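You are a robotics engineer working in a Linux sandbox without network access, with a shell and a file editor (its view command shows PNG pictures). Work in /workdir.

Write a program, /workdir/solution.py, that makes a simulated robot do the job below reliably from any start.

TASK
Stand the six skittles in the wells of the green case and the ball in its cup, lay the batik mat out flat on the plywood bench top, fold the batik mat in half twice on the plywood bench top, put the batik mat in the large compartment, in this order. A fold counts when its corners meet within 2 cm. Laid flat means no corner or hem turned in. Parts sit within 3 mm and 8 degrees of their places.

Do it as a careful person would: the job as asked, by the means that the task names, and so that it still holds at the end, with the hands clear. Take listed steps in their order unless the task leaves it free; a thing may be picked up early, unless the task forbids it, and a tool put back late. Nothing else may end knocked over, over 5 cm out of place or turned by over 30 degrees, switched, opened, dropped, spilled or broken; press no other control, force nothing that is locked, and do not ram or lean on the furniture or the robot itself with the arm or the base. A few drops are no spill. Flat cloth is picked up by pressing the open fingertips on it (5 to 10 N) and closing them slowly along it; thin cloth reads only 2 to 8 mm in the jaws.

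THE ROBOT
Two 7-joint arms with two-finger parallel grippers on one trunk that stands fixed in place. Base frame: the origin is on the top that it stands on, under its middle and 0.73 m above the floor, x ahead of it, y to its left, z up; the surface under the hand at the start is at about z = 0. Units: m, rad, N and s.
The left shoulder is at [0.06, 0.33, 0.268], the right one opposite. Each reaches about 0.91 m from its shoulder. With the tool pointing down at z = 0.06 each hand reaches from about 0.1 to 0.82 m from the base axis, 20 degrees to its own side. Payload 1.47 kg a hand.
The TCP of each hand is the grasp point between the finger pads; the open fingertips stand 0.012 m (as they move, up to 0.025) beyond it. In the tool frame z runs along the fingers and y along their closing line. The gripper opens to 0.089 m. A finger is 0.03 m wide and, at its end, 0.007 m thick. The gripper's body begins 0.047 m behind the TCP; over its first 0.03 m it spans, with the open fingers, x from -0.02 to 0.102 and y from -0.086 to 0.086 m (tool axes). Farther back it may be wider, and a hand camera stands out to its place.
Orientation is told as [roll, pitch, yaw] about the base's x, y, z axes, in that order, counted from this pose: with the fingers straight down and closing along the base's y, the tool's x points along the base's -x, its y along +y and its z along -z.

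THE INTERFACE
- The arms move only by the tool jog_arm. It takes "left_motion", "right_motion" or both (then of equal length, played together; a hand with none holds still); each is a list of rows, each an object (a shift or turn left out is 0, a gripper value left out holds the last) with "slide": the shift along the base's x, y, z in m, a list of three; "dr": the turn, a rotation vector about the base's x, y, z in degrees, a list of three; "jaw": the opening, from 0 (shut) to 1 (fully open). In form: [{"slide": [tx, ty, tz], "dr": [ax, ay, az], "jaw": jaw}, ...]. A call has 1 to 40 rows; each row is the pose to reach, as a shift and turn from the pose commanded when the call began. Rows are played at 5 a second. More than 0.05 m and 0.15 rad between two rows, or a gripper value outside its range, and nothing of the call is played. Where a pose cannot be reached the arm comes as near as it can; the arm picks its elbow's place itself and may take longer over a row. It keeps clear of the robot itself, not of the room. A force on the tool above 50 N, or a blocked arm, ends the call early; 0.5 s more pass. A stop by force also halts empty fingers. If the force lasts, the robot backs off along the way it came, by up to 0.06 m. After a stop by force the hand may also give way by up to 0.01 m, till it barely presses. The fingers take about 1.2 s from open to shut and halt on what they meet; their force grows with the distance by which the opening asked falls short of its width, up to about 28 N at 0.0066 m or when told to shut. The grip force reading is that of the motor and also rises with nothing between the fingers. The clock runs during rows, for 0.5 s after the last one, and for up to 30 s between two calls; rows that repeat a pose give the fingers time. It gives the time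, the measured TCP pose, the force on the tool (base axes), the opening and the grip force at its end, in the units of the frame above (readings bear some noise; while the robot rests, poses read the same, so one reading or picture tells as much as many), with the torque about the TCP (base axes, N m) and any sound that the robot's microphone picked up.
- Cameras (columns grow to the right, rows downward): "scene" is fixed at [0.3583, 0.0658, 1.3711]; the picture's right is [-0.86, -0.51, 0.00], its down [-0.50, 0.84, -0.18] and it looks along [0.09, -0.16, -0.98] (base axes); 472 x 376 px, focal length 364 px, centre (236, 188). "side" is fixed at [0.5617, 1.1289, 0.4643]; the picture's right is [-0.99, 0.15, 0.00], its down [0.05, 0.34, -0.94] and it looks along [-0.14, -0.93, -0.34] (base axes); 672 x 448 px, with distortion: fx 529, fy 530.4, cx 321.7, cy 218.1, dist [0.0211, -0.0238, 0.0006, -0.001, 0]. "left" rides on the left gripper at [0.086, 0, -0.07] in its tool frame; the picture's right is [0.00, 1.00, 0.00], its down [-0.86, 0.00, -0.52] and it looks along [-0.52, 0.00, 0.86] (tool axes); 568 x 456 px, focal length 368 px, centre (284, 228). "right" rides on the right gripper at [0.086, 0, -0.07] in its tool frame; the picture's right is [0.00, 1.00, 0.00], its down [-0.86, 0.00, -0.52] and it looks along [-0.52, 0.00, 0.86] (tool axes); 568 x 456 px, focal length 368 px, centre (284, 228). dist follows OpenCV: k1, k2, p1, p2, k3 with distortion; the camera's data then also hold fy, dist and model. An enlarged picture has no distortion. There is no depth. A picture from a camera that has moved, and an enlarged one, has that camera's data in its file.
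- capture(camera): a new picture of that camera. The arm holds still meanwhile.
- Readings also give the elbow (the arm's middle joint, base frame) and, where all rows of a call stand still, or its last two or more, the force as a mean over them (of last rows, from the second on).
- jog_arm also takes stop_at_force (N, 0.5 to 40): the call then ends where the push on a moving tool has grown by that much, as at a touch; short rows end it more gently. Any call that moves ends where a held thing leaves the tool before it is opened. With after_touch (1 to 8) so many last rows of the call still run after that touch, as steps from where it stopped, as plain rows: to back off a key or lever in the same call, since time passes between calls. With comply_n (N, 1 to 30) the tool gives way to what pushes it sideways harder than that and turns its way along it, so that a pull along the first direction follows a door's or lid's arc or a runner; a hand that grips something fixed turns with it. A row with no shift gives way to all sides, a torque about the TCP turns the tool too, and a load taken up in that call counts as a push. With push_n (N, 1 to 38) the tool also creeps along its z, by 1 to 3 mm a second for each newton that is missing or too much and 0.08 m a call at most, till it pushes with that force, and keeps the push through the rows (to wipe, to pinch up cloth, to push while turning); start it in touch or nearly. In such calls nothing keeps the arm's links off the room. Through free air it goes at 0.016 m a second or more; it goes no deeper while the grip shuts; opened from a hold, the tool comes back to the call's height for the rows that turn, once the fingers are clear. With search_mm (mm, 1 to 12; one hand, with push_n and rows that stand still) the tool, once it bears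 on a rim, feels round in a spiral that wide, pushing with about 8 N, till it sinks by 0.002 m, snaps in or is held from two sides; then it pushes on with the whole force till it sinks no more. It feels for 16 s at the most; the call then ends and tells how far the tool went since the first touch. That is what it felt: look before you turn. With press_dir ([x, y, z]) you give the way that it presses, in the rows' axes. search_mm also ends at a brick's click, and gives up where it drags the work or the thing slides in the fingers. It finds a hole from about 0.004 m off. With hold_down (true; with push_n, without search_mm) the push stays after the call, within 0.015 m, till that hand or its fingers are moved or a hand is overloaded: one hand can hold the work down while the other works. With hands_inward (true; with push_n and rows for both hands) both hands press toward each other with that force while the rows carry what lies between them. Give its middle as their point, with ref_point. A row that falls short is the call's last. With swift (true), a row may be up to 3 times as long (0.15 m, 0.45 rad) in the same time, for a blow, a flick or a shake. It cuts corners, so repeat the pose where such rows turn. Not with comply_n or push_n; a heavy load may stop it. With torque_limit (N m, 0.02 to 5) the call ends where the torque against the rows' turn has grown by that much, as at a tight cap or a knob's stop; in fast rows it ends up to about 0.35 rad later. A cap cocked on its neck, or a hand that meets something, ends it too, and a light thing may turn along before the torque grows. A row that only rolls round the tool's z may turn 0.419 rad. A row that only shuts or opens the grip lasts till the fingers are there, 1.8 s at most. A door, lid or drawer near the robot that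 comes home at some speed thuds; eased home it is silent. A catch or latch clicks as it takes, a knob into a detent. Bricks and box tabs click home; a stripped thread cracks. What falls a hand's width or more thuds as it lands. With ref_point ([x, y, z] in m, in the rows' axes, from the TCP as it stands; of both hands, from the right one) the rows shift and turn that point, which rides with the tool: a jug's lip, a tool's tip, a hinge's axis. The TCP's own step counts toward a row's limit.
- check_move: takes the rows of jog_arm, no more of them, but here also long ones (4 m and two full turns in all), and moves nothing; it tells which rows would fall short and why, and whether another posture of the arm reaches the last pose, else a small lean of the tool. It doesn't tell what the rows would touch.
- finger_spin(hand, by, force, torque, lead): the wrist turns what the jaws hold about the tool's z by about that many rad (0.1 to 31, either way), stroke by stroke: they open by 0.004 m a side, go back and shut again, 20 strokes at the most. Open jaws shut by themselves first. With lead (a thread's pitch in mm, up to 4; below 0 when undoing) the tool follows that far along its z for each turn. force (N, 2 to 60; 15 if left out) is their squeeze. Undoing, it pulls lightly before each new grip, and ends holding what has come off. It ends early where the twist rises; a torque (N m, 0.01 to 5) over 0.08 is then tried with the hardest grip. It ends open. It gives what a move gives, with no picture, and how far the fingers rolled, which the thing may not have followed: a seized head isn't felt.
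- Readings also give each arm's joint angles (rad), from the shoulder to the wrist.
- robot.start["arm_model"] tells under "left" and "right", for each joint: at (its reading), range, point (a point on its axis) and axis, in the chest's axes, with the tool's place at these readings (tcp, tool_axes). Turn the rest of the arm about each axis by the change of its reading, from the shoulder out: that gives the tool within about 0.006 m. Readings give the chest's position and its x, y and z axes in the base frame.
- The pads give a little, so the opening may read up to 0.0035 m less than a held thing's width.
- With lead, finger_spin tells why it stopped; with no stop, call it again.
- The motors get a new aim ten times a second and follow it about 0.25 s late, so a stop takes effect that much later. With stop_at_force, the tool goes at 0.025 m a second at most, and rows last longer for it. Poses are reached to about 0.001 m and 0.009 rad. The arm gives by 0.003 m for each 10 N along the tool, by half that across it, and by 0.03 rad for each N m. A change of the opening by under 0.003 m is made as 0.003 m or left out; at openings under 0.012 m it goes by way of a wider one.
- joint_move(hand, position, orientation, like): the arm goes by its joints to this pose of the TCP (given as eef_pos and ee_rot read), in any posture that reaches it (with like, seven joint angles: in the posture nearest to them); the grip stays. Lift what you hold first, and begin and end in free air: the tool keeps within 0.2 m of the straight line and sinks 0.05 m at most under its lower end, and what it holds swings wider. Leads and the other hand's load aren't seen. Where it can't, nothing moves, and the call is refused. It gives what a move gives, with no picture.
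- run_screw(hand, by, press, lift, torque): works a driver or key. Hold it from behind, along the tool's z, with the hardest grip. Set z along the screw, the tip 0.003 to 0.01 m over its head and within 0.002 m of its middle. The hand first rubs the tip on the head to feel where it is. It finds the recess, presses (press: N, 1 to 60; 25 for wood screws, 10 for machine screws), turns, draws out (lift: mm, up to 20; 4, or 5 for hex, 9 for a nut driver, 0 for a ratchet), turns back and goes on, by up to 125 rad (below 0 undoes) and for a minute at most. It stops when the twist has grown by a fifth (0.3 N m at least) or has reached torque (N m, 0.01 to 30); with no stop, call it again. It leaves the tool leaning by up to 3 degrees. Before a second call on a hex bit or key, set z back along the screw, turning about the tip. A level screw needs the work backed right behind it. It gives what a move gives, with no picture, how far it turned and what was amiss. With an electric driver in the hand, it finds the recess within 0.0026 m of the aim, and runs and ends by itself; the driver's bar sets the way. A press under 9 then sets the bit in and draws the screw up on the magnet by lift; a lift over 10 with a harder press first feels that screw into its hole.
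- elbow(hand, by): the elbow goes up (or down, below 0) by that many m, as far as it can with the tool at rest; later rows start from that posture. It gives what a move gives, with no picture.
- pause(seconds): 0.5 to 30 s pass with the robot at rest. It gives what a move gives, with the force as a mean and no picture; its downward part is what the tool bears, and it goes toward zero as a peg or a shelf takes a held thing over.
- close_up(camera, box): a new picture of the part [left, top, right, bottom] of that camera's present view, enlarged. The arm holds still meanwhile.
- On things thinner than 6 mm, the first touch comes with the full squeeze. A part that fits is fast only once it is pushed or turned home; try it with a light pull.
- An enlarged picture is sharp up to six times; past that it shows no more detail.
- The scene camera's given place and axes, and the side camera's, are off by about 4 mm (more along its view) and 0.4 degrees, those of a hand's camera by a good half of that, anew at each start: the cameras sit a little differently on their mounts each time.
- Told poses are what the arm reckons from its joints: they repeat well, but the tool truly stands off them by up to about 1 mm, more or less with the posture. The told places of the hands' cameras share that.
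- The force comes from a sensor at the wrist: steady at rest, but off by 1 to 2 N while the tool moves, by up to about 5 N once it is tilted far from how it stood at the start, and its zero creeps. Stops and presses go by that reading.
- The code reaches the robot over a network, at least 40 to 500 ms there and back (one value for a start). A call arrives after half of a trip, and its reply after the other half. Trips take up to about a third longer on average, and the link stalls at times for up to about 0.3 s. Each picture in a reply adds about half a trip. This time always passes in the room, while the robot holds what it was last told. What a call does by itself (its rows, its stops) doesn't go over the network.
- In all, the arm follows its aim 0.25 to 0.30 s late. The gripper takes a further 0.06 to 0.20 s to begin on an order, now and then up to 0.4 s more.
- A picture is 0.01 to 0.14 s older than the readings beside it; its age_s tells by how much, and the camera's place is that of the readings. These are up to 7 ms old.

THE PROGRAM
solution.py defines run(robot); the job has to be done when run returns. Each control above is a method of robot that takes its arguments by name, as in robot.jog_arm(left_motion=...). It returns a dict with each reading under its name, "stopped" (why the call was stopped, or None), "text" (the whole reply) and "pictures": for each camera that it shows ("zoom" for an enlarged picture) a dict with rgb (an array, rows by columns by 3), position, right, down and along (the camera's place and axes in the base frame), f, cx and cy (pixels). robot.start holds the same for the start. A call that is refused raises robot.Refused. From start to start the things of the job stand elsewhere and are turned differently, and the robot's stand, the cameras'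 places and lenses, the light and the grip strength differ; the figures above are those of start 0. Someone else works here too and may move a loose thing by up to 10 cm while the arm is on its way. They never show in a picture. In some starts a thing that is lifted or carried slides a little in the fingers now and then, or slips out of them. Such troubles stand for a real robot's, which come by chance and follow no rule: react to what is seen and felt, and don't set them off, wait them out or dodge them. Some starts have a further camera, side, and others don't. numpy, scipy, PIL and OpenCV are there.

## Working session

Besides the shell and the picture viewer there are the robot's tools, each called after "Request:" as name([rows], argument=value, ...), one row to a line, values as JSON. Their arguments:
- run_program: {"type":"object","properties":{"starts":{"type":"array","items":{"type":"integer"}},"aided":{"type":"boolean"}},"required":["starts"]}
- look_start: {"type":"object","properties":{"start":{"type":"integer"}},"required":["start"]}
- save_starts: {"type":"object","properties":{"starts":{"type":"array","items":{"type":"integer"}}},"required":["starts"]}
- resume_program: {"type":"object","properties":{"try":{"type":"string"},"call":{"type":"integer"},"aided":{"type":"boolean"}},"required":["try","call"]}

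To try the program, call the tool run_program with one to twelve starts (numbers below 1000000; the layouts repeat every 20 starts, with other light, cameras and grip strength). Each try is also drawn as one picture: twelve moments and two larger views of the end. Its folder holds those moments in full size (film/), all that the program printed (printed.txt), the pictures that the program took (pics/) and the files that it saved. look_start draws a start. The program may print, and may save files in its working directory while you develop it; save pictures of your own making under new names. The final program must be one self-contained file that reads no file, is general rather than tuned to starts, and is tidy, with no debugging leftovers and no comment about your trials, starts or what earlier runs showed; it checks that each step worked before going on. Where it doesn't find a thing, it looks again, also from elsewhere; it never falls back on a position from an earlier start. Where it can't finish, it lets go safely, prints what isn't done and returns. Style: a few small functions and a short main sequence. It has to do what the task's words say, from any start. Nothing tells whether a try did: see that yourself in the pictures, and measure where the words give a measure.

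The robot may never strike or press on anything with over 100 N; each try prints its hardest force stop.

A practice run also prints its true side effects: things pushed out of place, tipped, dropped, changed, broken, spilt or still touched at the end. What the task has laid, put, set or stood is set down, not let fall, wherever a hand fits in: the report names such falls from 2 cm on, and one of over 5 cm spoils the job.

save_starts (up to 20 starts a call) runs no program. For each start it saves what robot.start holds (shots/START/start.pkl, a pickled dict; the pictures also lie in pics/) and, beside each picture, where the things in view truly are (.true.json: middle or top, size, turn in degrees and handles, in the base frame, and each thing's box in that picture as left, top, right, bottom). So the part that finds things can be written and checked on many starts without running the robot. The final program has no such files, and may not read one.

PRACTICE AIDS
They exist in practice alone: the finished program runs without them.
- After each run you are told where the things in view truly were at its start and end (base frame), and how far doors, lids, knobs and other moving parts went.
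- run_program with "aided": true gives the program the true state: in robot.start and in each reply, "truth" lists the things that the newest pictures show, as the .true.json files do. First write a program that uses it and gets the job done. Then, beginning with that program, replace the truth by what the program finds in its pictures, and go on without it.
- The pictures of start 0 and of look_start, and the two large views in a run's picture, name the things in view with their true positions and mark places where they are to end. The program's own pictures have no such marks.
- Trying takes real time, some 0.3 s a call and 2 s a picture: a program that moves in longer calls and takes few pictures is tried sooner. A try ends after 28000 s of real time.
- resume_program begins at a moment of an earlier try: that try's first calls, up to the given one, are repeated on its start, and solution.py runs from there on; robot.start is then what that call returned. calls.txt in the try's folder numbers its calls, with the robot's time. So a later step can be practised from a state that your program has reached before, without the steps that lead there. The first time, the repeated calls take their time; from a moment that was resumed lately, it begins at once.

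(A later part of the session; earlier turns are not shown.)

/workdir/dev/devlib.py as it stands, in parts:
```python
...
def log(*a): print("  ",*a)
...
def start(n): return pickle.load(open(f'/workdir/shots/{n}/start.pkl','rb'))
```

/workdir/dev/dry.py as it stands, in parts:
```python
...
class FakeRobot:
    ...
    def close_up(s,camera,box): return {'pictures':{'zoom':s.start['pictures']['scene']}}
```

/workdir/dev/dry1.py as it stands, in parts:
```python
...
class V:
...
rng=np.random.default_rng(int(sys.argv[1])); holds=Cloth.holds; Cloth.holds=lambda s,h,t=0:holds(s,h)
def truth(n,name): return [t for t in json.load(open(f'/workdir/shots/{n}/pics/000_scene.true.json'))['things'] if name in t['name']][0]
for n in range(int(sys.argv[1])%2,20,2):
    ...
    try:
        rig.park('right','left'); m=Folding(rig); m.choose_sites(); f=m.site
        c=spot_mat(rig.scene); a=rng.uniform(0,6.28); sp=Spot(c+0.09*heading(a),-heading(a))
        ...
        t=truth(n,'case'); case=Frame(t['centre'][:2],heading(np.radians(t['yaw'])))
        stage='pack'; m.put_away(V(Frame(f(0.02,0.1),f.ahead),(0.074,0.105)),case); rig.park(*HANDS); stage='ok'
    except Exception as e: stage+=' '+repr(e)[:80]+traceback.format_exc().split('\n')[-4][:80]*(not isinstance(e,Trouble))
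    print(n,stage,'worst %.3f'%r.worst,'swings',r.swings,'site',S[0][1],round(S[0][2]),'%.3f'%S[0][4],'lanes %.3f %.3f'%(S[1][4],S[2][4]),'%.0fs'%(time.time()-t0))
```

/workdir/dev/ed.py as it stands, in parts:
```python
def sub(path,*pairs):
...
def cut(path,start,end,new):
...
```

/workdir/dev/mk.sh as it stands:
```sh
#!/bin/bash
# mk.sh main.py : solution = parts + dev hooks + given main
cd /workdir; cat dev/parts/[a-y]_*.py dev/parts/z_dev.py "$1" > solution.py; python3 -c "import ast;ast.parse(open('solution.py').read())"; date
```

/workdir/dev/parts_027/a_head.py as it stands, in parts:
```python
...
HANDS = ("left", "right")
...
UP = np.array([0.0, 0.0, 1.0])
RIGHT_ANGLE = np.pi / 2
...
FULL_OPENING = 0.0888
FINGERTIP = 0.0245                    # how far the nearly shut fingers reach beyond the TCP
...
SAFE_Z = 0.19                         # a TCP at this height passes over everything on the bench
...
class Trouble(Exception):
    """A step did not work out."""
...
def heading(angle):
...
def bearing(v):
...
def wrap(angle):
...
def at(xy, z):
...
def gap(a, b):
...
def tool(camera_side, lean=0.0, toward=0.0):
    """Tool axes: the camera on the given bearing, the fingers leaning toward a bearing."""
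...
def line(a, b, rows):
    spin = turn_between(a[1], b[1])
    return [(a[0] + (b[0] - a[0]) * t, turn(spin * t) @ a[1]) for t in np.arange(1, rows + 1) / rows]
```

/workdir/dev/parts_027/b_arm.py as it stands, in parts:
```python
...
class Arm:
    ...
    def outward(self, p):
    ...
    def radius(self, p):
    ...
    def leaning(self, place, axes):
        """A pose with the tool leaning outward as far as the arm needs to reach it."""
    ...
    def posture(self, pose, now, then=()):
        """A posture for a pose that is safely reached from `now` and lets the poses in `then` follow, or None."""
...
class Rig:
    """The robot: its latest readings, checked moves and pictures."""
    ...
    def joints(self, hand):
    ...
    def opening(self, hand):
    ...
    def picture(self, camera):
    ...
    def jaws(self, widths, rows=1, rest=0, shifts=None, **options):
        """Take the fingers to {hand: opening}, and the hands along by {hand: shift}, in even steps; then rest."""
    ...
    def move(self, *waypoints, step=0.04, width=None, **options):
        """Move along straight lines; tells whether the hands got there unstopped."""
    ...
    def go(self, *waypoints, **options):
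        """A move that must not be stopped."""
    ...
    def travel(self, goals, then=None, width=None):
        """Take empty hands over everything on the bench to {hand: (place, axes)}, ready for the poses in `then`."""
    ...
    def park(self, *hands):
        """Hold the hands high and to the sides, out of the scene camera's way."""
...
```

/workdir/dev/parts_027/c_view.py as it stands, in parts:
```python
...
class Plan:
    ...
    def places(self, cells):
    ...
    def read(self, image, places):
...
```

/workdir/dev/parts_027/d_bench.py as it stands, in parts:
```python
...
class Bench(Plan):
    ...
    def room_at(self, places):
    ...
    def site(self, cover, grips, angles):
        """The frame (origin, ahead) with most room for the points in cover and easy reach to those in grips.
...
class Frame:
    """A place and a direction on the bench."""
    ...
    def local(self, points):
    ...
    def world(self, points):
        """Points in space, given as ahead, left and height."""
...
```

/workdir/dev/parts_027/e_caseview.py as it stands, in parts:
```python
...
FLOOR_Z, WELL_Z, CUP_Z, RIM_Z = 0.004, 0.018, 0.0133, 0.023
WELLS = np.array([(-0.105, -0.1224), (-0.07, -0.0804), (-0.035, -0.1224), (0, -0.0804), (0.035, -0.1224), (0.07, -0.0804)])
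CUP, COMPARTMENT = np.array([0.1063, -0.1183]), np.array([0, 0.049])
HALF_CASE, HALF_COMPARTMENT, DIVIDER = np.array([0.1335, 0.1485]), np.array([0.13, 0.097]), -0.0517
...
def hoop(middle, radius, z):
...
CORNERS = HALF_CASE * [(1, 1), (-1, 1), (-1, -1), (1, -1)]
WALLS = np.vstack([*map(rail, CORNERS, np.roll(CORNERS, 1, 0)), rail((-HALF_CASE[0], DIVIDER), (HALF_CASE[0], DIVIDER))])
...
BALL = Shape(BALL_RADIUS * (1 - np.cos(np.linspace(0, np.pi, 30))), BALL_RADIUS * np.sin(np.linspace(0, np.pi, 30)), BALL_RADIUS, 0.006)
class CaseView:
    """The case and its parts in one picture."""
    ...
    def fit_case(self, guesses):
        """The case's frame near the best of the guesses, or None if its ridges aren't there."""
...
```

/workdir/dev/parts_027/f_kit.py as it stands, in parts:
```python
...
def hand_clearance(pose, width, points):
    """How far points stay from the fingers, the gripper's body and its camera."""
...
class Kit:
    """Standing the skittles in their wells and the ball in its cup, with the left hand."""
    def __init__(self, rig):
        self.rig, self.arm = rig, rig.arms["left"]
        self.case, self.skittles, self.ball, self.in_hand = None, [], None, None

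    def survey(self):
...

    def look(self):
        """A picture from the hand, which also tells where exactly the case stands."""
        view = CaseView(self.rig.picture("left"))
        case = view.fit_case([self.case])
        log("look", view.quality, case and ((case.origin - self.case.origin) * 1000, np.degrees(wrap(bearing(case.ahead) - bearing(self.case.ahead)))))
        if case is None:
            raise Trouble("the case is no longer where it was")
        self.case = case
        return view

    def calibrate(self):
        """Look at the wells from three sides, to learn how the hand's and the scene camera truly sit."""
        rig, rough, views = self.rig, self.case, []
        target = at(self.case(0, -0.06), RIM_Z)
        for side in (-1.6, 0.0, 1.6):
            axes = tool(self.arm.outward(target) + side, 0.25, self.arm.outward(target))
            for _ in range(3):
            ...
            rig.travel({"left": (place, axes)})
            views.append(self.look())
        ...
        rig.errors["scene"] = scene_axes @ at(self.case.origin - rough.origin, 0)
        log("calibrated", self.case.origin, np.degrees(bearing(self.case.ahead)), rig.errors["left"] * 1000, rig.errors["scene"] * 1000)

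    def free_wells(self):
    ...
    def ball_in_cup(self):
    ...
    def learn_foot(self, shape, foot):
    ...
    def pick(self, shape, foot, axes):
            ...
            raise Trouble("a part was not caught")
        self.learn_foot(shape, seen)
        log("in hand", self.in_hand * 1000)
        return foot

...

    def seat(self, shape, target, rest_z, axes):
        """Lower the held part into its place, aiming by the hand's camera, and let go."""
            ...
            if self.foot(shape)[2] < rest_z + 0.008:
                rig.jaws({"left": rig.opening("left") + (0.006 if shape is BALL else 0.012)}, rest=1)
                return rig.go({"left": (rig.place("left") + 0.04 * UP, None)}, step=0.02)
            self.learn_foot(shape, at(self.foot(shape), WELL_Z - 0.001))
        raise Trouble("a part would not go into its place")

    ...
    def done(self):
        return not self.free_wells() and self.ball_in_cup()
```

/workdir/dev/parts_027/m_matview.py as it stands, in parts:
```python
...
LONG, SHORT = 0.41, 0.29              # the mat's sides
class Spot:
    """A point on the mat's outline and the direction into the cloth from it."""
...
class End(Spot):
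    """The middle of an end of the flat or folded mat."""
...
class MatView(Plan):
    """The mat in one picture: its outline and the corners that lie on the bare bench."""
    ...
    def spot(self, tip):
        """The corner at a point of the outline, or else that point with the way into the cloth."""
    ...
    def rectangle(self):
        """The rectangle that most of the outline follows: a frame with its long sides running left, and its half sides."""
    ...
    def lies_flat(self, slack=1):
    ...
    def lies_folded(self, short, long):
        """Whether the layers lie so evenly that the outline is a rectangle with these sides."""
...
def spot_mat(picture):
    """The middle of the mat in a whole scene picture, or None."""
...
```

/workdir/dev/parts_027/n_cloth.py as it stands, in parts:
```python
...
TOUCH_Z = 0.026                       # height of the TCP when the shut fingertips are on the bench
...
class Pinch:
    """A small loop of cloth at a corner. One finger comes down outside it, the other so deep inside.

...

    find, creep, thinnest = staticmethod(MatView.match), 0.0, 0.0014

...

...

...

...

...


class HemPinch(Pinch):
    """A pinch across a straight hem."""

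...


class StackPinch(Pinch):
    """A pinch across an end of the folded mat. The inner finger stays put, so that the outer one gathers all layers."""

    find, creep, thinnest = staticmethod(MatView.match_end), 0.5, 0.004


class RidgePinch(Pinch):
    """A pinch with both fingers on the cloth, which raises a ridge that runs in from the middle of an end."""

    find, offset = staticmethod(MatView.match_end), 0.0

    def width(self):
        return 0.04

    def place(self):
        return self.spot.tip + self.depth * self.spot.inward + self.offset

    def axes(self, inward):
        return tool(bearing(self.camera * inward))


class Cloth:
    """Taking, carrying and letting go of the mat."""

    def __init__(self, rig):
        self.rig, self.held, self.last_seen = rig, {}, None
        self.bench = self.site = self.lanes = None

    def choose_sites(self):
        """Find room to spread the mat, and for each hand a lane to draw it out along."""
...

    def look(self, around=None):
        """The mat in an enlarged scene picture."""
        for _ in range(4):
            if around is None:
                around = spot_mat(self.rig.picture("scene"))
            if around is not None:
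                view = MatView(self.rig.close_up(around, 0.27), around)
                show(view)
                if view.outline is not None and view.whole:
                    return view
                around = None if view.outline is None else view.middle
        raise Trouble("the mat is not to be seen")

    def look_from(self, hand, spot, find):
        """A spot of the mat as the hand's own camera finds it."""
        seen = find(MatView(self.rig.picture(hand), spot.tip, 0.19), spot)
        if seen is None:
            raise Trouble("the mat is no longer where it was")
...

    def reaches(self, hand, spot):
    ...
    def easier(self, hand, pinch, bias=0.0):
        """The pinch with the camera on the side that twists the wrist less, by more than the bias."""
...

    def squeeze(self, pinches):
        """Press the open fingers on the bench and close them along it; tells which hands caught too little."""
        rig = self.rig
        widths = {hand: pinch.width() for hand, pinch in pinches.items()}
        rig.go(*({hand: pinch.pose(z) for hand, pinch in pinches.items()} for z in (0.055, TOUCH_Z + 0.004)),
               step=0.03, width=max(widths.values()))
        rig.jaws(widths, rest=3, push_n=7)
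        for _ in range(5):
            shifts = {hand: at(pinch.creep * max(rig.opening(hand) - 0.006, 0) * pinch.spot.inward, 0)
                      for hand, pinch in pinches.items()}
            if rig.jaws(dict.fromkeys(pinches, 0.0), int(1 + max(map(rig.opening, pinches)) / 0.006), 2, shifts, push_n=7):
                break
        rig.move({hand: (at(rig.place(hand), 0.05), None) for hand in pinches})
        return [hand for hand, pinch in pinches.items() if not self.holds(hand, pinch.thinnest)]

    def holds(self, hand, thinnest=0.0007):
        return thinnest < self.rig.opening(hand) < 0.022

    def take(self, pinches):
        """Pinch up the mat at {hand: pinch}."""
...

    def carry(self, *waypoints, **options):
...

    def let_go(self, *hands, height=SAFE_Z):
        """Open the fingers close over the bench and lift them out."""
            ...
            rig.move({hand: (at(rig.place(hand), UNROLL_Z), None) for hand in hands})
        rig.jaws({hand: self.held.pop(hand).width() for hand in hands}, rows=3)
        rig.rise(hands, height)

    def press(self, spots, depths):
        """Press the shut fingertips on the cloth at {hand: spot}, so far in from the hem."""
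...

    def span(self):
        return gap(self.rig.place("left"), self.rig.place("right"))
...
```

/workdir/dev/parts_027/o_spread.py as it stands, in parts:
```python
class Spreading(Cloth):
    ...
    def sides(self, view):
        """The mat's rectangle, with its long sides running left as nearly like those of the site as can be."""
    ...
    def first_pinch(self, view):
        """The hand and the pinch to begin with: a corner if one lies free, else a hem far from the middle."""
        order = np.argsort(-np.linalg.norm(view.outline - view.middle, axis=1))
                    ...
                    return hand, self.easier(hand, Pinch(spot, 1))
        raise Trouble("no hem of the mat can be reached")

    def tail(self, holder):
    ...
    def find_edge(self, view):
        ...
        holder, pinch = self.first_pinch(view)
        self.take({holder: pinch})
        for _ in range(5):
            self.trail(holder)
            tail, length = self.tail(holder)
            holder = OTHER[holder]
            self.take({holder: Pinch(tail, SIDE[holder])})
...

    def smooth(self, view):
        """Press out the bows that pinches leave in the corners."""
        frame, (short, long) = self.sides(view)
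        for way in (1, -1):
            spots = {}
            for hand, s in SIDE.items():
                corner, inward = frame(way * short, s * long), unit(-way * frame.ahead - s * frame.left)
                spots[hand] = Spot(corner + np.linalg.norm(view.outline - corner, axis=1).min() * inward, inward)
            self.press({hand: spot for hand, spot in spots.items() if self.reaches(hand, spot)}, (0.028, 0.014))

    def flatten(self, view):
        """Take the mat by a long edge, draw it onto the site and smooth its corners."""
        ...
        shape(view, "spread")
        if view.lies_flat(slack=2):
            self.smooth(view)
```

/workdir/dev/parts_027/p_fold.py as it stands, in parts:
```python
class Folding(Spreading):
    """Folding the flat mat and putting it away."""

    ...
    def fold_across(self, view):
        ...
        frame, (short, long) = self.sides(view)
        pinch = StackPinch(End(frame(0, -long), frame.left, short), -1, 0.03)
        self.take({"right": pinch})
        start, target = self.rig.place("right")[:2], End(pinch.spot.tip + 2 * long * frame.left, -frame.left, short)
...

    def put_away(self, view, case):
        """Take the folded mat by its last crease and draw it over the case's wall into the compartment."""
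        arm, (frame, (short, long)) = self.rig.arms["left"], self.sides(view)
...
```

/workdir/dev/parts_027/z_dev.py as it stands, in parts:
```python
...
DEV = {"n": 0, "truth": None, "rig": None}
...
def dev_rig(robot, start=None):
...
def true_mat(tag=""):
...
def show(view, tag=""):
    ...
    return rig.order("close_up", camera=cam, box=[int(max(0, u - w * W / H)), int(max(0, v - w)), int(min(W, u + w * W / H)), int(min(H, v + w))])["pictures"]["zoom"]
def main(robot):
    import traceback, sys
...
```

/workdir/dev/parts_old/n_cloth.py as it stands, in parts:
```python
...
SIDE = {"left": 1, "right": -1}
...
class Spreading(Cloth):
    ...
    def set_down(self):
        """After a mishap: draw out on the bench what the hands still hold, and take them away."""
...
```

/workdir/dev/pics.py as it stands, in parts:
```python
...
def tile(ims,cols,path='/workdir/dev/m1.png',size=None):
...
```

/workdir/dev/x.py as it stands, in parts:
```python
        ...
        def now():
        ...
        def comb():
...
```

```bash
cd /workdir/dev; sed -i 's#s/0\\\.\\(\[0-9\]\\)/#s/\\b0\\.\\([0-9]\\)/#' lg.sh last.sh; cat lg.sh | tail -1
python3 - <<'EOF'
import re
s=open('t.py').read()
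s=s.replace('''rows + 1) / rows]


""","""''','''rows + 1) / rows]
""","""''')
open('t.py','w').write(s)
EOF
python3 t.py; cat > t.py <<'EOF'
from ed import *
# ---- cloth
cut('parts/n_cloth.py','    find, creep, thinnest = staticmethod(MatView.match), 0.0, 0.0014','class HemPinch','''    find, thinnest = staticmethod(MatView.match), 0.0014

    def __init__(self, spot, camera, depth=0.034, facing=None):
        self.spot, self.camera, self.depth, self.facing = spot, camera, depth, facing

    def width(self):
        return self.depth + 0.009

    def place(self):
        return self.spot.tip + (self.depth - self.width() / 2) * self.spot.inward

    def axes(self, inward):
        return tool(bearing(inward) + self.camera * RIGHT_ANGLE)

    def pose(self, z):
        """The hand's pose with the fingers open."""
        return at(self.place(), z), self.axes(self.spot.inward)

    def closing(self, width):
        """The hand's pose on the bench when the fingers have closed to this width."""
        return self.pose(TOUCH_Z)


''')
cut('parts/n_cloth.py','class StackPinch','class RidgePinch','''class StackPinch(Pinch):
    """A pinch across an end of the folded mat. The inner finger stays put on the layers, and the tool leans
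    so that the outer finger runs on the bench and gathers them all."""

    find = staticmethod(MatView.match_end)

    def __init__(self, spot, camera, depth, layers):
        super().__init__(spot, camera, depth)
        self.height, self.thinnest = 0.001 * layers, 0.0017 * layers - 0.001

    def closing(self, width):
        width, inward = max(width, 0.008), self.spot.inward
        lean = np.arcsin(self.height / (width + 0.007))
        place = self.spot.tip + (self.depth - width / 2 - FINGERTIP * np.sin(lean)) * inward
        return at(place, TOUCH_Z), tool(bearing(inward) + self.camera * RIGHT_ANGLE, lean, bearing(inward))


''')
sub('parts/n_cloth.py',('''        return tool(bearing(self.camera * inward))

''','''        return tool(bearing(self.camera * inward))


class TuftPinch(RidgePinch):
    """A pinch anywhere on the cloth."""

    find = staticmethod(lambda view, spot: spot)

'''),("self.rig, self.held, self.last_seen = rig, {}, None\n","self.rig, self.kit, self.held = rig, kit, {}\n"),("    def __init__(self, rig):\n        self.rig, self.kit","    def __init__(self, rig, kit):\n        self.rig, self.kit"))
cut('parts/n_cloth.py','    def look(self, around=None):','    def look_from(','''    def look(self, around=None):
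        """The mat in an enlarged scene picture."""
        for elsewhere in (self.site.origin, self.kit.case.origin, None):
            if around is None:
                around = spot_mat(self.rig.picture("scene"))
            for _ in range(0 if around is None else 3):
                view = MatView(self.rig.close_up(around, 0.27), around)
                show(view)
                if view.outline is None:
                    break
                if view.whole:
                    return view
                around = view.middle
            around = elsewhere
        raise Trouble("the mat is not to be seen")

''')
cut('parts/n_cloth.py','    def squeeze(self, pinches):','    def holds(','''    def squeeze(self, pinches):
        """Press the open fingers on the bench and close them along it; tells which hands caught too little."""
        rig, widths = self.rig, {hand: pinch.width() for hand, pinch in pinches.items()}
        rig.go({hand: pinch.pose(0.058) for hand, pinch in pinches.items()}, step=0.03, width=max(widths.values()))
        down = {hand: pinch.closing(pinch.width()) for hand, pinch in pinches.items()}
        rig.move({hand: (place + 0.004 * UP, axes) for hand, (place, axes) in down.items()}, stop_at_force=10)
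        rig.jaws(widths, rest=3, push_n=7)
        if any(rig.place(hand)[2] > TOUCH_Z + 0.017 for hand in pinches):
            raise Trouble("the fingers came down on something")
        for _ in range(5):
            if rig.jaws(dict.fromkeys(pinches, 0.0), int(1 + max(map(rig.opening, pinches)) / 0.005), 2,
                        {hand: pinch.closing for hand, pinch in pinches.items()}, push_n=7):
                break
        rig.move({hand: (at(rig.place(hand), 0.047), pinch.axes(pinch.spot.inward)) for hand, pinch in pinches.items()})
        return [hand for hand, pinch in pinches.items() if not self.holds(hand, pinch.thinnest)]

''')
cut('parts/n_cloth.py','    def take(self, pinches):','        for _ in range(5):\n            for hand, pinch in pinches.items():\n                pinch.spot','''    def take(self, pinches, then=None):
        """Pinch up the mat at {hand: pinch}, with arms that can go on along {hand: poses}, if these are given."""
        rig = self.rig
        if then is None:
            then = {hand: [self.easier(hand, pinch, 0.9).pose(z) for z in (0.1, 0.02, 0.1, 0.17)] for hand, pinch in pinches.items()}
        rig.travel({hand: pinch.pose(0.17) for hand, pinch in pinches.items()}, then, 0.04)
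''')
cut('parts/n_cloth.py','    def press(self, spots, depths):','    def span(','''    def comb(self, spots):
        """Stroke the shut fingertips out toward the corners at {hand: spot}, just over the cloth, and press them down."""
        rig = self.rig
        pinches = {hand: self.easier(hand, Pinch(spot, 1)) for hand, spot in spots.items()}
        def over(depth, z):
            return {hand: (at(spot.tip + depth * spot.inward, z), pinches[hand].axes(spot.inward)) for hand, spot in spots.items()}
        rig.travel(over(0.065, 0.06), {hand: [pose] for hand, pose in over(0.015, 0.02).items()}, 0.0)
        rig.go(over(0.065, TOUCH_Z + 0.004), step=0.015)
        for depth in (0.032, 0.016):
            rig.move(over(depth, TOUCH_Z + 0.004), step=0.006)
            rig.jaws(dict.fromkeys(spots, 0.0), rest=14, push_n=10)
            rig.move(over(depth, TOUCH_Z + 0.012))
            rig.move(over(depth, TOUCH_Z + 0.004))
        rig.rise(spots, 0.06)

''')
cut('parts/o_spread.py','    def smooth(self, view):','    def flatten(','''    def smooth(self, view):
        """Stroke out the corners, which pinches leave bowed or turned up."""
        frame, (short, long) = self.sides(view)
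        for way in (1, -1):
            spots = {hand: Spot(frame(way * short, s * long), -way * frame.ahead - s * frame.left) for hand, s in SIDE.items()}
            spots = {hand: spot for hand, spot in spots.items() if self.reaches(hand, spot)}
            if spots:
                self.comb(spots)

''')
sub('parts/o_spread.py',("view.lies_flat(slack=2)","view.lies_flat(slack=2.5)"),
('''        raise Trouble("no hem of the mat can be reached")
''','''        cells = view.places(np.argwhere(view.mask)[::25, ::-1])
        walls = np.linalg.norm(cells[:, None] - self.kit.case.world(WALLS)[::4, :2], axis=2).min(1)
        room = np.minimum(walls, view.read(ndimage.distance_transform_edt(view.mask), cells) * view.cell)
        return "left", self.easier("left", TuftPinch(Spot(cells[room.argmax()], self.kit.case.ahead), 1, 0.0))
'''),('a corner if one lies free, else a hem far from the middle."""','a free corner, else a hem far from the middle, else a tuft."""'),
('''        self.take({holder: pinch})
        for _ in range(5):
            self.trail''','''        self.take({holder: pinch})
        if (abs(self.kit.case.local(view.outline)) < HALF_CASE).all(1).any():
            self.rig.rise([holder], 0.42)
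        for _ in range(5):
            self.trail'''))
sub('parts/p_fold.py',("StackPinch(End(frame(0, -long), frame.left, short), -1, 0.03)\n","StackPinch(End(frame(0, -long), frame.left, short), -1, 0.032, 2)\n"),('Folding the flat mat and putting it away.','Folding the flat mat.'))
cut('parts/p_fold.py','\n    def put_away(',None,'')
open('/workdir/dev/parts/q_pack.py','w').write('''

# ---------------------------------------------------------------- putting the mat away

LEAD = 0.073                          # how far the hand that holds the folded mat is ahead of its middle
PLATE = np.array([(a, b) for a in np.linspace(-0.11, 0.1, 8) for b in (-0.075, 0, 0.075)])


def glide(stations, step=0.02):
    """Close stations along the lines between the given ones. Each is the mat's x, y and heading, and the hand's z."""
    legs = [np.linspace(a, b, 2 + int(max(gap(a[:2], b[:2]) / step, abs(a[2] - b[2]) / 0.1, abs(a[3] - b[3]) / step)))[1:]
            for a, b in zip(stations, stations[1:])]
    return np.vstack(legs)


def footprints(stations):
    """The points that the folded mat covers at each station."""
    ahead = heading(stations[:, 2]).T[:, None]
    return stations[:, None, :2] + PLATE[:, :1] * ahead + PLATE[:, 1:] * ahead[..., ::-1] * (-1, 1)


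class Packing(Folding):
    """Sliding the folded mat over the case's wall into the compartment, since its layers would part if it hung."""

    def off_case(self, points):
        return (abs(self.kit.case.local(points)) - HALF_CASE).max(-1)

    def ways_in(self, start):
        """Pairs of paths: over the bench to a place before the case, and from there into the compartment."""
        case = self.kit.case
        for way in (1, -1):
            goal = Frame(case(*COMPARTMENT), way * case.ahead)
            end = start[2] + wrap(bearing(goal.ahead) - start[2])
            last = [np.r_[goal(-0.04, 0), end, 0.07], np.r_[goal(0.012, 0), end, 0.05]]
            if gap(start[:2], goal.origin) < 0.14 and abs(end - start[2]) < 0.8:
                yield start[None], glide([start, *last[int(goal.local(start[:2])[0] > -0.05):]])
            for slant, back, side in itertools.product(np.radians(np.arange(-60, 61, 10)), (0.12, 0.07, 0.02), (-0.02, 0, 0.02)):
                angle = start[2] + wrap(end + slant - start[2])
                forward = np.r_[heading(angle), 0, 0]
                bend = np.r_[goal(-back, side), angle, 0.085] - LEAD * forward
                approach = bend - np.arange(0.03, 0.4, 0.01)[:, None] * forward
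                stage = approach[np.argmax(self.off_case(footprints(approach)).min(1) > 0.025)] * (1, 1, 1, 0) + (0, 0, 0, 0.04)
                rise = np.r_[stage[:3], 0.085] + 0.025 * forward
                entry = glide([stage, rise, bend, *(station + (0, 0, angle - slant - end, 0) for station in last)])
                for via in ([], [np.r_[self.site.origin, angle, 0.04]]):
                    yield glide([start, *via, stage]), entry

    def cost(self, transfer, entry):
        """How awkward a way in is: by what the mat would brush, and by the turns and the reach that it takes."""
        path = np.vstack([transfer, entry])
        points, turns = footprints(path), abs(np.diff(path[:, 2]))
        parts = np.linalg.norm(self.kit.case.local(points)[..., None, :] - np.vstack([WELLS, CUP]), axis=-1).min()
        bumps = len(transfer) > 1 and self.off_case(points[:len(transfer)]).min() < 0.012
        astray = (self.bench.room_at(points) == 0) & (self.off_case(points) > 0.03)
        reach = self.rig.arms["left"].radius(path[:, :2] + LEAD * heading(path[:, 2]).T)
        return (10 * bumps + 100 * max(0.035 - parts, 0) + 3 * astray.mean(1).max() + 5 * max(reach.max() - 0.7, 0)
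                + 0.1 * turns.sum() + turns[len(transfer):].sum() ** 2 + 0.005 * len(path))

    def poses(self, pinch, path):
        return [self.rig.arms["left"].leaning(at(np.r_[x, y] + LEAD * heading(angle), z), pinch.axes(-heading(angle)))
                for x, y, angle, z in path]

    def plan(self, pinch, start):
        """The hand's poses along the best way in that the arm can follow; this also settles the camera's side."""
        arm = self.rig.arms["left"]
        heads = self.kit.case.world(np.vstack([hoop(well, 0.012, z)[::6] for well in WELLS for z in (0.05, 0.08)]))
        for paths in sorted(self.ways_in(start), key=lambda paths: self.cost(*paths))[:40]:
            for pinch.camera in (-1, 1):
                transfer, entry = (self.poses(pinch, path) for path in paths)
                if (all(hand_clearance(pose, 0.03, heads) > 0.01 for pose in entry)
                        and arm.posture(pinch.pose(SAFE_Z), self.rig.joints("left"), [pinch.pose(0.02), *transfer, *entry]) is not None):
                    log("plan", pinch.camera, round(self.cost(*paths), 2), paths[0][-1], np.degrees([start[2], paths[0][-1][2], paths[1][-1][2]]), len(transfer), len(entry))
                    self.paths = paths
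                    return transfer, entry
        raise Trouble("there is no way to slide the mat into the case")

    def crease(self, view):
        """The middle of the folded mat's closed end, where the print runs up to the edge."""
        frame, (short, long) = view.rectangle()
        def border(way):
            return np.nanmean(view.read(view.blue, np.array([frame(a, way * (long - b)) for a in np.linspace(-0.04, 0.04, 20)
                                                             for b in np.linspace(0.004, 0.024, 8)])))
        way = min((1, -1), key=border)
        log("crease", way, border(way), border(-way))
        return End(frame(0, way * long), -way * frame.left, short)

    def put_away(self, view):
        """Take the folded mat by its last crease and slide it into the compartment."""
        self.kit.survey()
        end = self.crease(view)
        pinch = StackPinch(end, 1, 0.036, 4)
        transfer, entry = self.plan(pinch, np.r_[end.tip + (LEAD + 0.03) * end.inward, bearing(-end.inward), 0.04])
        self.take({"left": pinch}, {"left": [pinch.pose(0.02), *transfer, *entry]})
        self.carry(*({"left": pose} for pose in transfer))
        true_mat("staged")
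        self.kit.check()
        self.carry(*({"left": pose} for pose in entry))
        pinch.depth = 0.024
        self.let_go("left")

    def lies_inside(self, view):
        return (abs(self.kit.case.local(view.outline) - COMPARTMENT) < HALF_COMPARTMENT + 0.002).all()
''')
EOF
python3 t.py; cat > dry2.py <<'EOF'
from dry import *
import devlib, traceback, time
devlib.show=devlib.true_mat=devlib.shape=lambda *a:None; S=[]; devlib.log=lambda *a:S.append(a)
Cloth.look_from=lambda s,h,spot,f:spot
holds=Cloth.holds; Cloth.holds=lambda s,h,t=0:holds(s,h)
def truth(n,name): return [t for t in json.load(open(f'/workdir/shots/{n}/pics/000_scene.true.json'))['things'] if name in t['name']][0]
class K:
    def survey(s): pass
    def check(s): pass
ims=[]
for n in range(20):
    t0=time.time(); r=FakeRobot(n); rig=Rig(r); stage='park'; S.clear()
    t=truth(n,'case'); k=K(); k.case=case=Frame(t['centre'][:2],heading(np.radians(t['yaw'])))
    m=Packing(rig,k)
    try:
        rig.park('right','left'); m.choose_sites(); f=m.site
        m.crease=lambda v:End(f(0.02,0.0),f.left,0.073); t0=time.time()
        stage='pack'; m.put_away(None); rig.park(*HANDS); stage='ok'
    except Exception as e: stage+=' '+repr(e)[:80]+traceback.format_exc()*(not isinstance(e,Trouble))
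    print(n,t['yaw'],stage,'worst %.3f'%r.worst,'swings',r.swings,*[s for s in S if s[0]=='plan'],'%.0fs'%(time.time()-t0))
    im=np.dstack([(m.bench.room>0)*90+40]*3).astype(np.uint8); px=lambda P:np.int32((np.asarray(P)-m.bench.origin)/m.bench.cell)
    cv2.polylines(im,[px([case(*c) for c in CORNERS])],True,(0,200,0),1)
    for w in [*WELLS,CUP]: cv2.circle(im,tuple(map(int,px(case(*w)))),3,(0,200,255),-1)
    if hasattr(m,'paths'):
        for path,col in zip(m.paths,((255,120,0),(0,0,255))):
            for fp in footprints(path)[::-1][::3]: cv2.polylines(im,[px(fp[[0,2,-1,-3]])],True,col,1)
    ims.append(cv2.putText(np.ascontiguousarray(im[50:320,70:320].transpose(1,0,2)[::-1,::-1]),str(n),(3,18),0,0.6,(0,255,255),2))
from pics import tile
tile(ims,6)
EOF
python3 dry2.py
```

```text
grep -v "^   site" $1/log.txt | grep -E "^   [ a-zM][a-zA]|stopped|leant|Trouble|flat" | sed -e 's/ {}//; s/\[\[/[/; s/\]\]/]/; s/\b0\.\([0-9]\)/.\1/g; s/, /,/g; s/np.float64//g' | cut -c1-${W:-230}
0 23.0 ok worst 0.146 swings 4 ('plan', -1, np.float64(0.58), array([0.4986, 0.1029, 0.4014, 0.04  ]), array([-65.,  23.,  23.]), 16, 17) 0s
1 -121.0 ok worst 0.155 swings 4 ('plan', -1, np.float64(0.5), array([ 0.567 , -0.1359,  0.8552,  0.04  ]), array([-65.,  49.,  59.]), 20, 17) 1s
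2 15.0 ok worst 0.146 swings 4 ('plan', -1, np.float64(0.56), array([0.4775, 0.1239, 0.2618, 0.04  ]), array([-65.,  15.,  15.]), 14, 17) 0s
3 98.0 ok worst 0.160 swings 4 ('plan', 1, np.float64(0.67), array([ 0.6179, -0.1139,  1.3614,  0.04  ]), array([-65.,  78.,  98.]), 36, 18) 1s
4 106.0 ok worst 0.198 swings 4 ('plan', 1, np.float64(0.79), array([ 0.5726, -0.1304,  1.3265,  0.04  ]), array([-65.,  76., 106.]), 25, 21) 1s
5 -62.0 ok worst 0.131 swings 4 ('plan', 1, np.float64(2.66), array([ 0.6644, -0.154 ,  1.0123,  0.04  ]), array([-65.,  58., 118.]), 35, 28) 1s
6 123.0 ok worst 0.147 swings 4 ('plan', 1, np.float64(1.1), array([ 0.583 , -0.1734,  1.4486,  0.04  ]), array([-65.,  83., 123.]), 37, 22) 1s
7 165.0 ok worst 0.155 swings 4 ('plan', -1, np.float64(0.56), array([ 0.4571,  0.1824, -0.2618,  0.04  ]), array([-65., -15., -15.]), 9, 17) 0s
8 45.0 ok worst 0.158 swings 4 ('plan', -1, np.float64(0.38), array([0.5265, 0.0015, 0.7854, 0.04  ]), array([-65.,  45.,  45.]), 20, 17) 1s
9 -177.0 ok worst 0.153 swings 4 ('plan', -1, np.float64(0.51), array([0.447 , 0.1263, 0.0524, 0.04  ]), array([-65.,   3.,   3.]), 12, 17) 0s
10 172.0 ok worst 0.161 swings 4 ('plan', -1, np.float64(0.39), array([ 0.397 ,  0.0953, -0.1396,  0.04  ]), array([-65.,  -8.,  -8.]), 10, 17) 0s
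11 112.0 ok worst 0.182 swings 4 ('plan', 1, np.float64(1.02), array([ 0.5782, -0.1545,  1.2566,  0.04  ]), array([-65.,  72., 112.]), 24, 22) 1s
12 -179.0 ok worst 0.150 swings 4 ('plan', -1, np.float64(0.61), array([0.4702, 0.1554, 0.0175, 0.04  ]), array([-65.,   1.,   1.]), 12, 17) 0s
13 134.0 ok worst 0.163 swings 4 ('plan', 1, np.float64(1.32), array([ 0.5936, -0.179 ,  1.4661,  0.04  ]), array([-55.,  84., 134.]), 25, 23) 1s
14 77.0 ok worst 0.182 swings 4 ('plan', -1, np.float64(0.78), array([ 0.4415, -0.1197,  0.8203,  0.04  ]), array([-55.,  47.,  77.]), 18, 20) 0s
15 3.0 ok worst 0.151 swings 4 ('plan', -1, np.float64(0.61), array([0.4748, 0.1672, 0.0524, 0.04  ]), array([-65.,   3.,   3.]), 12, 17) 0s
16 58.0 ok worst 0.190 swings 4 ('plan', -1, np.float64(0.4), array([ 0.569 , -0.0277,  1.0123,  0.04  ]), array([-65.,  58.,  58.]), 22, 17) 1s
17 5.0 ok worst 0.144 swings 4 ('plan', -1, np.float64(0.6), array([0.4735, 0.169 , 0.0873, 0.04  ]), array([-65.,   5.,   5.]), 13, 17) 0s
18 118.0 ok worst 0.196 swings 4 ('plan', 1, np.float64(1.03), array([ 0.5888, -0.1313,  1.3614,  0.04  ]), array([-65.,  78., 118.]), 25, 22) 1s
19 166.0 ok worst 0.158 swings 4 ('plan', -1, np.float64(0.36), array([ 0.3615,  0.1022, -0.0698,  0.04  ]), array([-60.,  -4., -14.]), 10, 19) 0s
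```

View /workdir/dev/m1.png

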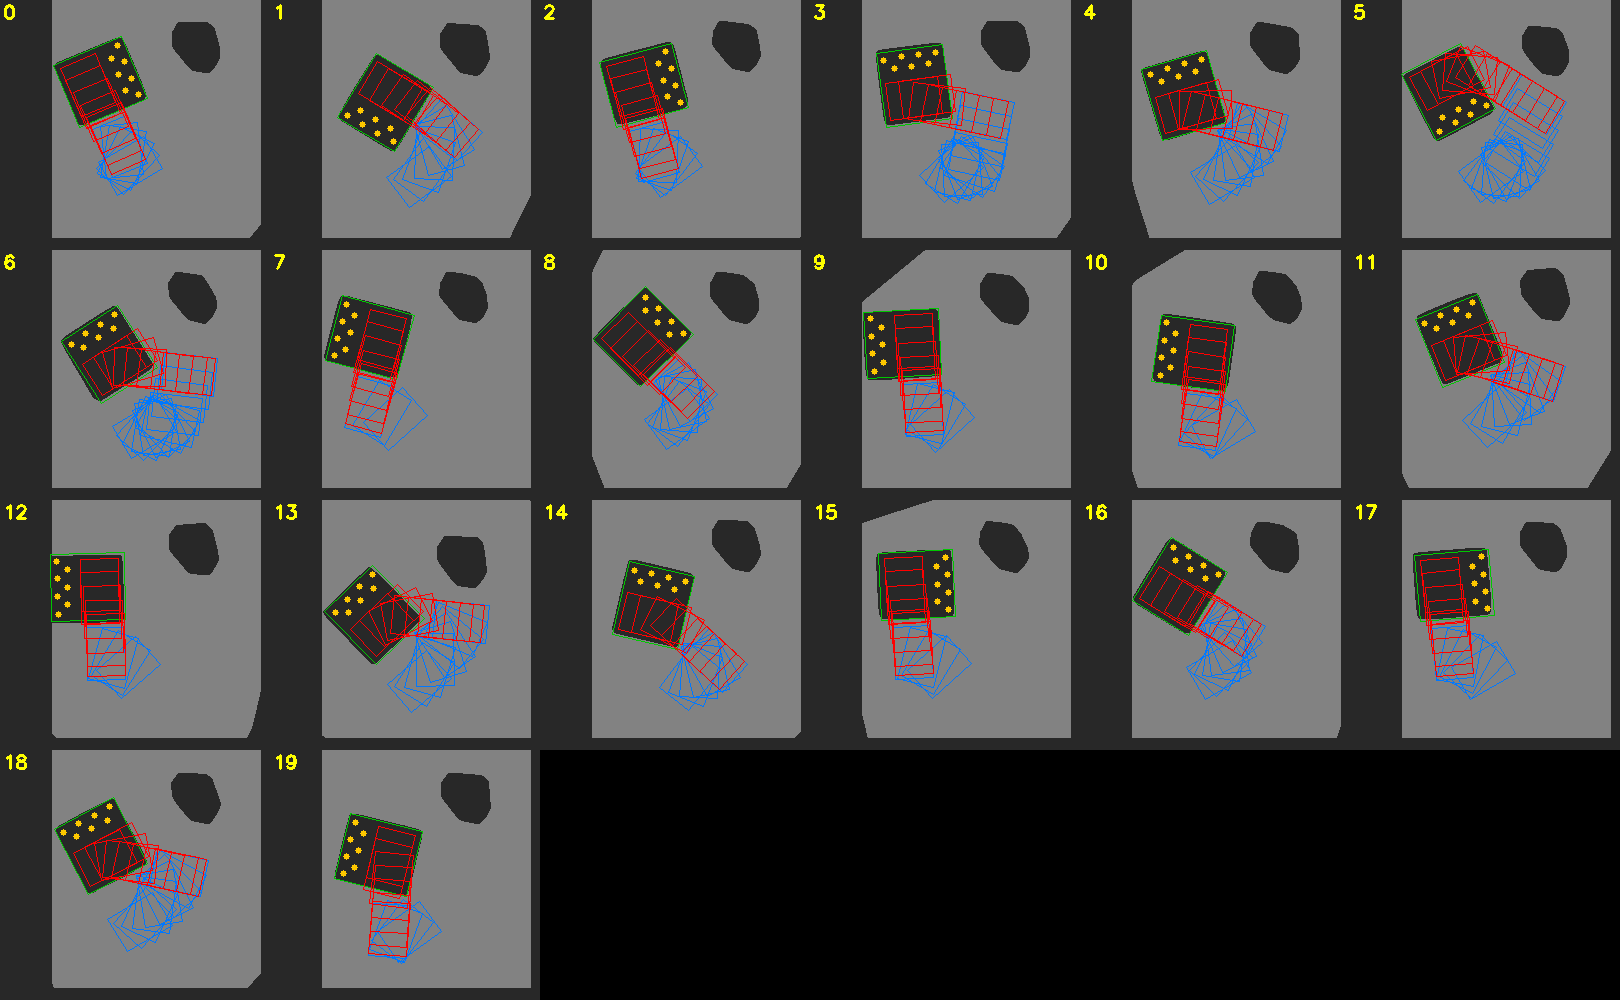

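```bash
cd /workdir/dev; cat > t.py <<'EOF'
from ed import *
sub('parts/f_kit.py',
("self.case, self.skittles, self.ball, self.in_hand = None, [], None, None\n","self.case, self.skittles, self.ball = None, [], None\n        self.calibrated, self.load, self.in_hand = False, None, None\n"),
('''    def look(self):
''','''    def unmoved(self):
        """Whether the scene camera still sees the case where it was."""
        case = CaseView(self.rig.close_up(self.case.origin, 0.22)).fit_case([self.case], 0)
        log("unmoved", case and (case.origin - self.case.origin) * 1000)
        return case is not None and gap(case.origin, self.case.origin) < 0.01

    def look(self):
'''),
("case = view.fit_case([self.case])\n","case = view.fit_case([self.case], 0 if self.calibrated else 4)\n"),
('''        log("calibrated"''','''        self.calibrated = True
        log("calibrated"'''),
('''        self.learn_foot(shape, seen)
        log("in hand"''','''        self.load = shape, foot, axes
        self.learn_foot(shape, seen)
        log("in hand"'''),
('''                rig.jaws({"left": rig.opening("left") + (0.006 if shape is BALL else 0.012)}, rest=1)
                return rig.go({"left": (rig.place("left") + 0.04 * UP, None)}, step=0.02)
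''','''                return self.release()
'''),
('''    def seat(self''','''    def release(self):
        rig, self.load = self.rig, None
        width = rig.opening("left")
        rig.jaws({"left": max(width + 0.006, 0.028)}, rest=1)
        rig.move({"left": (rig.place("left") + 0.04 * UP, None)}, step=0.02)

    def put_back(self):
        """After a mishap: set a part that is still held down where it was taken, and let go."""
        rig = self.rig
        if self.load and self.holds(self.load[0]):
            shape, foot, axes = self.load
            rig.rise(["left"], SAFE_Z)
            if not self.unmoved():
                self.survey()
            rig.travel(self.pose(shape, foot, FLOOR_Z + 0.012, axes))
            rig.move(self.pose(shape, foot, FLOOR_Z - 0.001, axes), stop_at_force=4)
        if rig.place("left")[2] < SAFE_Z:
            self.release()

    def seat(self'''),
('''        return not self.free_wells() and self.ball_in_cup()
''','''        return not self.free_wells() and self.ball_in_cup()

    def fill(self):
        """Put the parts in their places one by one, looking at the case after each."""
        for _ in range(18):
            try:
                self.survey()
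                if self.done():
                    return
                if not self.calibrated:
                    self.calibrate()
                    self.survey()
                self.step()
            except Trouble as trouble:
                print(f"Trying again, since {trouble}.")
                self.put_back()
        raise Trouble("the skittles and the ball would not all go into their places")
'''))
sub('parts/q_pack.py',('''        self.kit.check()
''','''        if not self.kit.unmoved():
            raise Trouble("the case has been moved")
'''),("                    self.paths = paths\n",""),
('''        pinch.depth = 0.024
        self.let_go("left")
''','''        self.let_go("left", width=0.033)
'''))
sub('parts/n_cloth.py',("def let_go(self, *hands, height=SAFE_Z):","def let_go(self, *hands, height=SAFE_Z, width=FULL_OPENING):"),
("{hand: self.held.pop(hand).width() for hand in hands}","{hand: min(self.held.pop(hand).width(), width) for hand in hands}"))
open('/workdir/dev/parts/r_main.py','w').write('''

# ---------------------------------------------------------------- the job

def stow(mat):
    """Take the mat through its steps. One that goes wrong is done again, from the start if it undid the one before."""
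    steps = [("laid out flat", mat.flatten, MatView.lies_flat),
             ("folded once", mat.fold_lengthwise, lambda view: view.lies_folded(SHORT / 2, LONG)),
             ("folded twice", mat.fold_across, lambda view: view.lies_folded(SHORT / 2, LONG / 2)),
             ("in its compartment", mat.put_away, mat.lies_inside)]
    mat.choose_sites()
    view, done = mat.look(), 0
    for _ in range(24):
        name, step, check = steps[done]
        try:
            step(view)
        except Trouble as trouble:
            print(f"Looking again, since {trouble}.")
            mat.set_down()
        mat.rig.park(*HANDS)
        view = mat.look()
        note(mat, view, done, check(view))
        if check(view):
            done += 1
        elif done and not steps[done - 1][2](view):
            done = 0
        if done == len(steps):
            return
    raise Trouble(f"the mat is not {steps[done][0]}")


def run(robot):
    rig = Rig(robot)
    kit = Kit(rig)
    mat = Packing(rig, kit)
    try:
        kit.fill()
        stow(mat)
        kit.fill()
        print("Done: the skittles, the ball and the folded mat are in the case.")
    except Trouble as trouble:
        print(f"Not done: {trouble}.")
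''')
sub('parts/z_dev.py',("def main(robot):","job = run\nNOTES = []\ndef main(robot):"))
open('/workdir/dev/parts/z_dev.py','a').write('''def note(mat, view, done, ok):
    rig = mat.rig; shape(view, f"step{done}"); log("call", DEV["n"]); c = true_mat()
    NOTES.append("SFGP"[done] + ("" if ok else "!"))
    if c is not None and done:
        g = lambda c: (1000 * np.sort([gap(a, b) for a in c for b in c])[4::2]).round().astype(int)[[0, 1, 5, 5][done]]
        NOTES[-1] += f"{g(c)}/{g(c[:, :2])}"
    if done >= 2 and DEV.get("closeups"):
        rig.travel({"left": rig.arms["left"].leaning(at(view.middle, 0.2), tool(rig.arms["left"].outward(view.middle)))}); rig.picture("left"); rig.park("left")
    if rig.now["clock"] > DEV.get("limit", 1e9): raise Trouble("dev time limit")
def full(robot):
    dev_rig(robot); job(robot)
    return " ".join(NOTES) + " | " + " ".join(l.strip()[:70] for l in open("log.txt") if l.startswith(("Trying", "Looking", "Not done", "Done")))[:400]
''')
open('/workdir/dev/main_all.py','w').write('''DEV.update(closeups=True, limit=1100)
work = full
''')
sub('dry1.py',("m=Folding(rig);","t=truth(n,'case'); k=K(); k.case=Frame(t['centre'][:2],heading(np.radians(t['yaw']))); m=Packing(rig,k);"),
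("def truth(","class K:\n    def survey(s): pass\n    def unmoved(s): return True\ndef truth("),
("stage='pack'; m.put_away(V(Frame(f(0.02,0.1),f.ahead),(0.074,0.105)),case)","stage='pack'; m.crease=lambda v:End(f(0.02,0.0),f.left,0.073); m.put_away(None)"))
EOF
python3 t.py; (python3 dry1.py 0 > o0.txt 2>&1 & python3 dry1.py 1 > o1.txt 2>&1; wait); cat o0.txt o1.txt
```

```text
0 ok worst 0.027 swings 35 site [ 0.44 -0.05] 25 0.060 lanes 0.060 0.060 4s
2 ok worst 0.021 swings 35 site [ 0.43 -0.06] 25 0.046 lanes 0.060 0.060 4s
4 ok worst 0.014 swings 35 site [ 0.4  -0.09] 25 0.024 lanes 0.060 0.060 4s
6 ok worst 0.021 swings 35 site [ 0.39 -0.1 ] 25 0.013 lanes 0.054 0.053 4s
8 ok worst 0.019 swings 35 site [ 0.42 -0.07] 25 0.042 lanes 0.060 0.060 4s
10 ok worst 0.014 swings 35 site [ 0.39 -0.11] 25 0.005 lanes 0.049 0.042 4s
12 ok worst 0.019 swings 35 site [ 0.42 -0.07] 25 0.044 lanes 0.060 0.060 4s
14 ok worst 0.027 swings 35 site [ 0.4 -0.1] 35 0.004 lanes 0.050 0.038 4s
16 ok worst 0.027 swings 35 site [ 0.42 -0.08] 25 0.035 lanes 0.060 0.060 4s
18 ok worst 0.019 swings 35 site [ 0.41 -0.08] 25 0.029 lanes 0.060 0.060 4s
1 ok worst 0.012 swings 35 site [ 0.38 -0.11] 25 -0.001 lanes 0.047 0.052 4s
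3 ok worst 0.025 swings 35 site [ 0.42 -0.08] 25 0.035 lanes 0.060 0.060 4s
5 ok worst 0.027 swings 35 site [ 0.42 -0.08] 25 0.035 lanes 0.060 0.060 4s
7 ok worst 0.019 swings 35 site [ 0.41 -0.08] 25 0.034 lanes 0.060 0.060 4s
9 ok worst 0.016 swings 35 site [ 0.41 -0.08] 25 0.034 lanes 0.060 0.060 4s
11 ok worst 0.025 swings 35 site [ 0.42 -0.08] 25 0.035 lanes 0.060 0.060 4s
13 ok worst 0.024 swings 34 site [ 0.39 -0.11] 35 -0.003 lanes 0.038 0.047 4s
15 ok worst 0.025 swings 35 site [ 0.42 -0.08] 25 0.035 lanes 0.060 0.060 4s
17 ok worst 0.020 swings 35 site [ 0.42 -0.07] 25 0.043 lanes 0.060 0.060 4s
19 ok worst 0.022 swings 35 site [ 0.39 -0.09] 30 0.005 lanes 0.053 0.041 4s
```

```bash
cd /workdir; cat > dev/main_x13.py <<'EOF'
def work(robot):
    rig = dev_rig(robot); kit = Kit(rig); kit.survey(); mat = Packing(rig, kit); mat.choose_sites(); view = mat.look(); shape(view, "before")
    for k, step in ((2, mat.fold_across), (3, mat.put_away)):
        step(view); rig.park(*HANDS); view = mat.look(); DEV["closeups"] = True; note(mat, view, k, view.lies_folded(SHORT / 2, LONG / 2))
    return NOTES, mat.lies_inside(view)
EOF
dev/mk.sh dev/main_x13.py
```

```text
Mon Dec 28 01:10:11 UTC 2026
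```

Request:
resume_program(try="027_start30", call=235, aided=true)

```text
start 30: the program ran to its end; ended at 498 s after 50 calls; force stops 0; side effects: none; picture: runs/033_start30/film.png
truly, at the start (base frame, m): green game case middle [0.667, 0.127, 0.012], turned 172.0 degrees; red ball middle [0.556, 0.092, 0.02], turned 172.0 degrees; wooden skittle middle [0.755, 0.11, 0.041], turned 172.0 degrees; wooden skittle middle [0.687, 0.114, 0.041], turned 172.0 degrees; wooden skittle middle [0.621, 0.128, 0.041], turned 172.0 degrees; wooden skittle middle [0.738, 0.021, 0.041], turned 172.0 degrees; wooden skittle middle [0.672, 0.036, 0.041], turned 172.0 degrees; wooden skittle middle [0.604, 0.04, 0.041], turned 172.0 degrees; batik mat middle [0.438, 0.165, 0.021], its own corners [[0.494, 0.091, 0.001], [0.332, 0.145, 0.001], [0.384, 0.111, 0.019], [0.538, 0.197, 0.001]], 22% lying open; plywood bench top top [0.546, -0.058, 0.0], turned -180.0 degrees; large compartment top [0.66, 0.079, 0.004], turned 172.0 degrees
truly, at the end (base frame, m): green game case middle [0.667, 0.127, 0.012], turned 172.0 degrees; red ball middle [0.577, 0.258, 0.024], turned -177.0 degrees; wooden skittle middle [0.787, 0.234, 0.041], turned 172.0 degrees; wooden skittle middle [0.748, 0.197, 0.041], turned 172.0 degrees; wooden skittle middle [0.678, 0.206, 0.041], turned 172.0 degrees; wooden skittle middle [0.609, 0.216, 0.041], turned 172.0 degrees; wooden skittle middle [0.649, 0.253, 0.041], turned 172.0 degrees; wooden skittle middle [0.718, 0.243, 0.041], turned 172.0 degrees; batik mat middle [0.667, 0.07, 0.008], its own corners [[0.591, 0.15, 0.018], [0.572, 0.145, 0.005], [0.578, 0.15, 0.005], [0.574, 0.139, 0.019]], 26% lying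 open; plywood bench top top [0.546, -0.058, 0.0], turned -180.0 degrees; large compartment top [0.66, 0.079, 0.004], turned 172.0 degrees
(['G20/16', 'P24/20'], np.True_)
```

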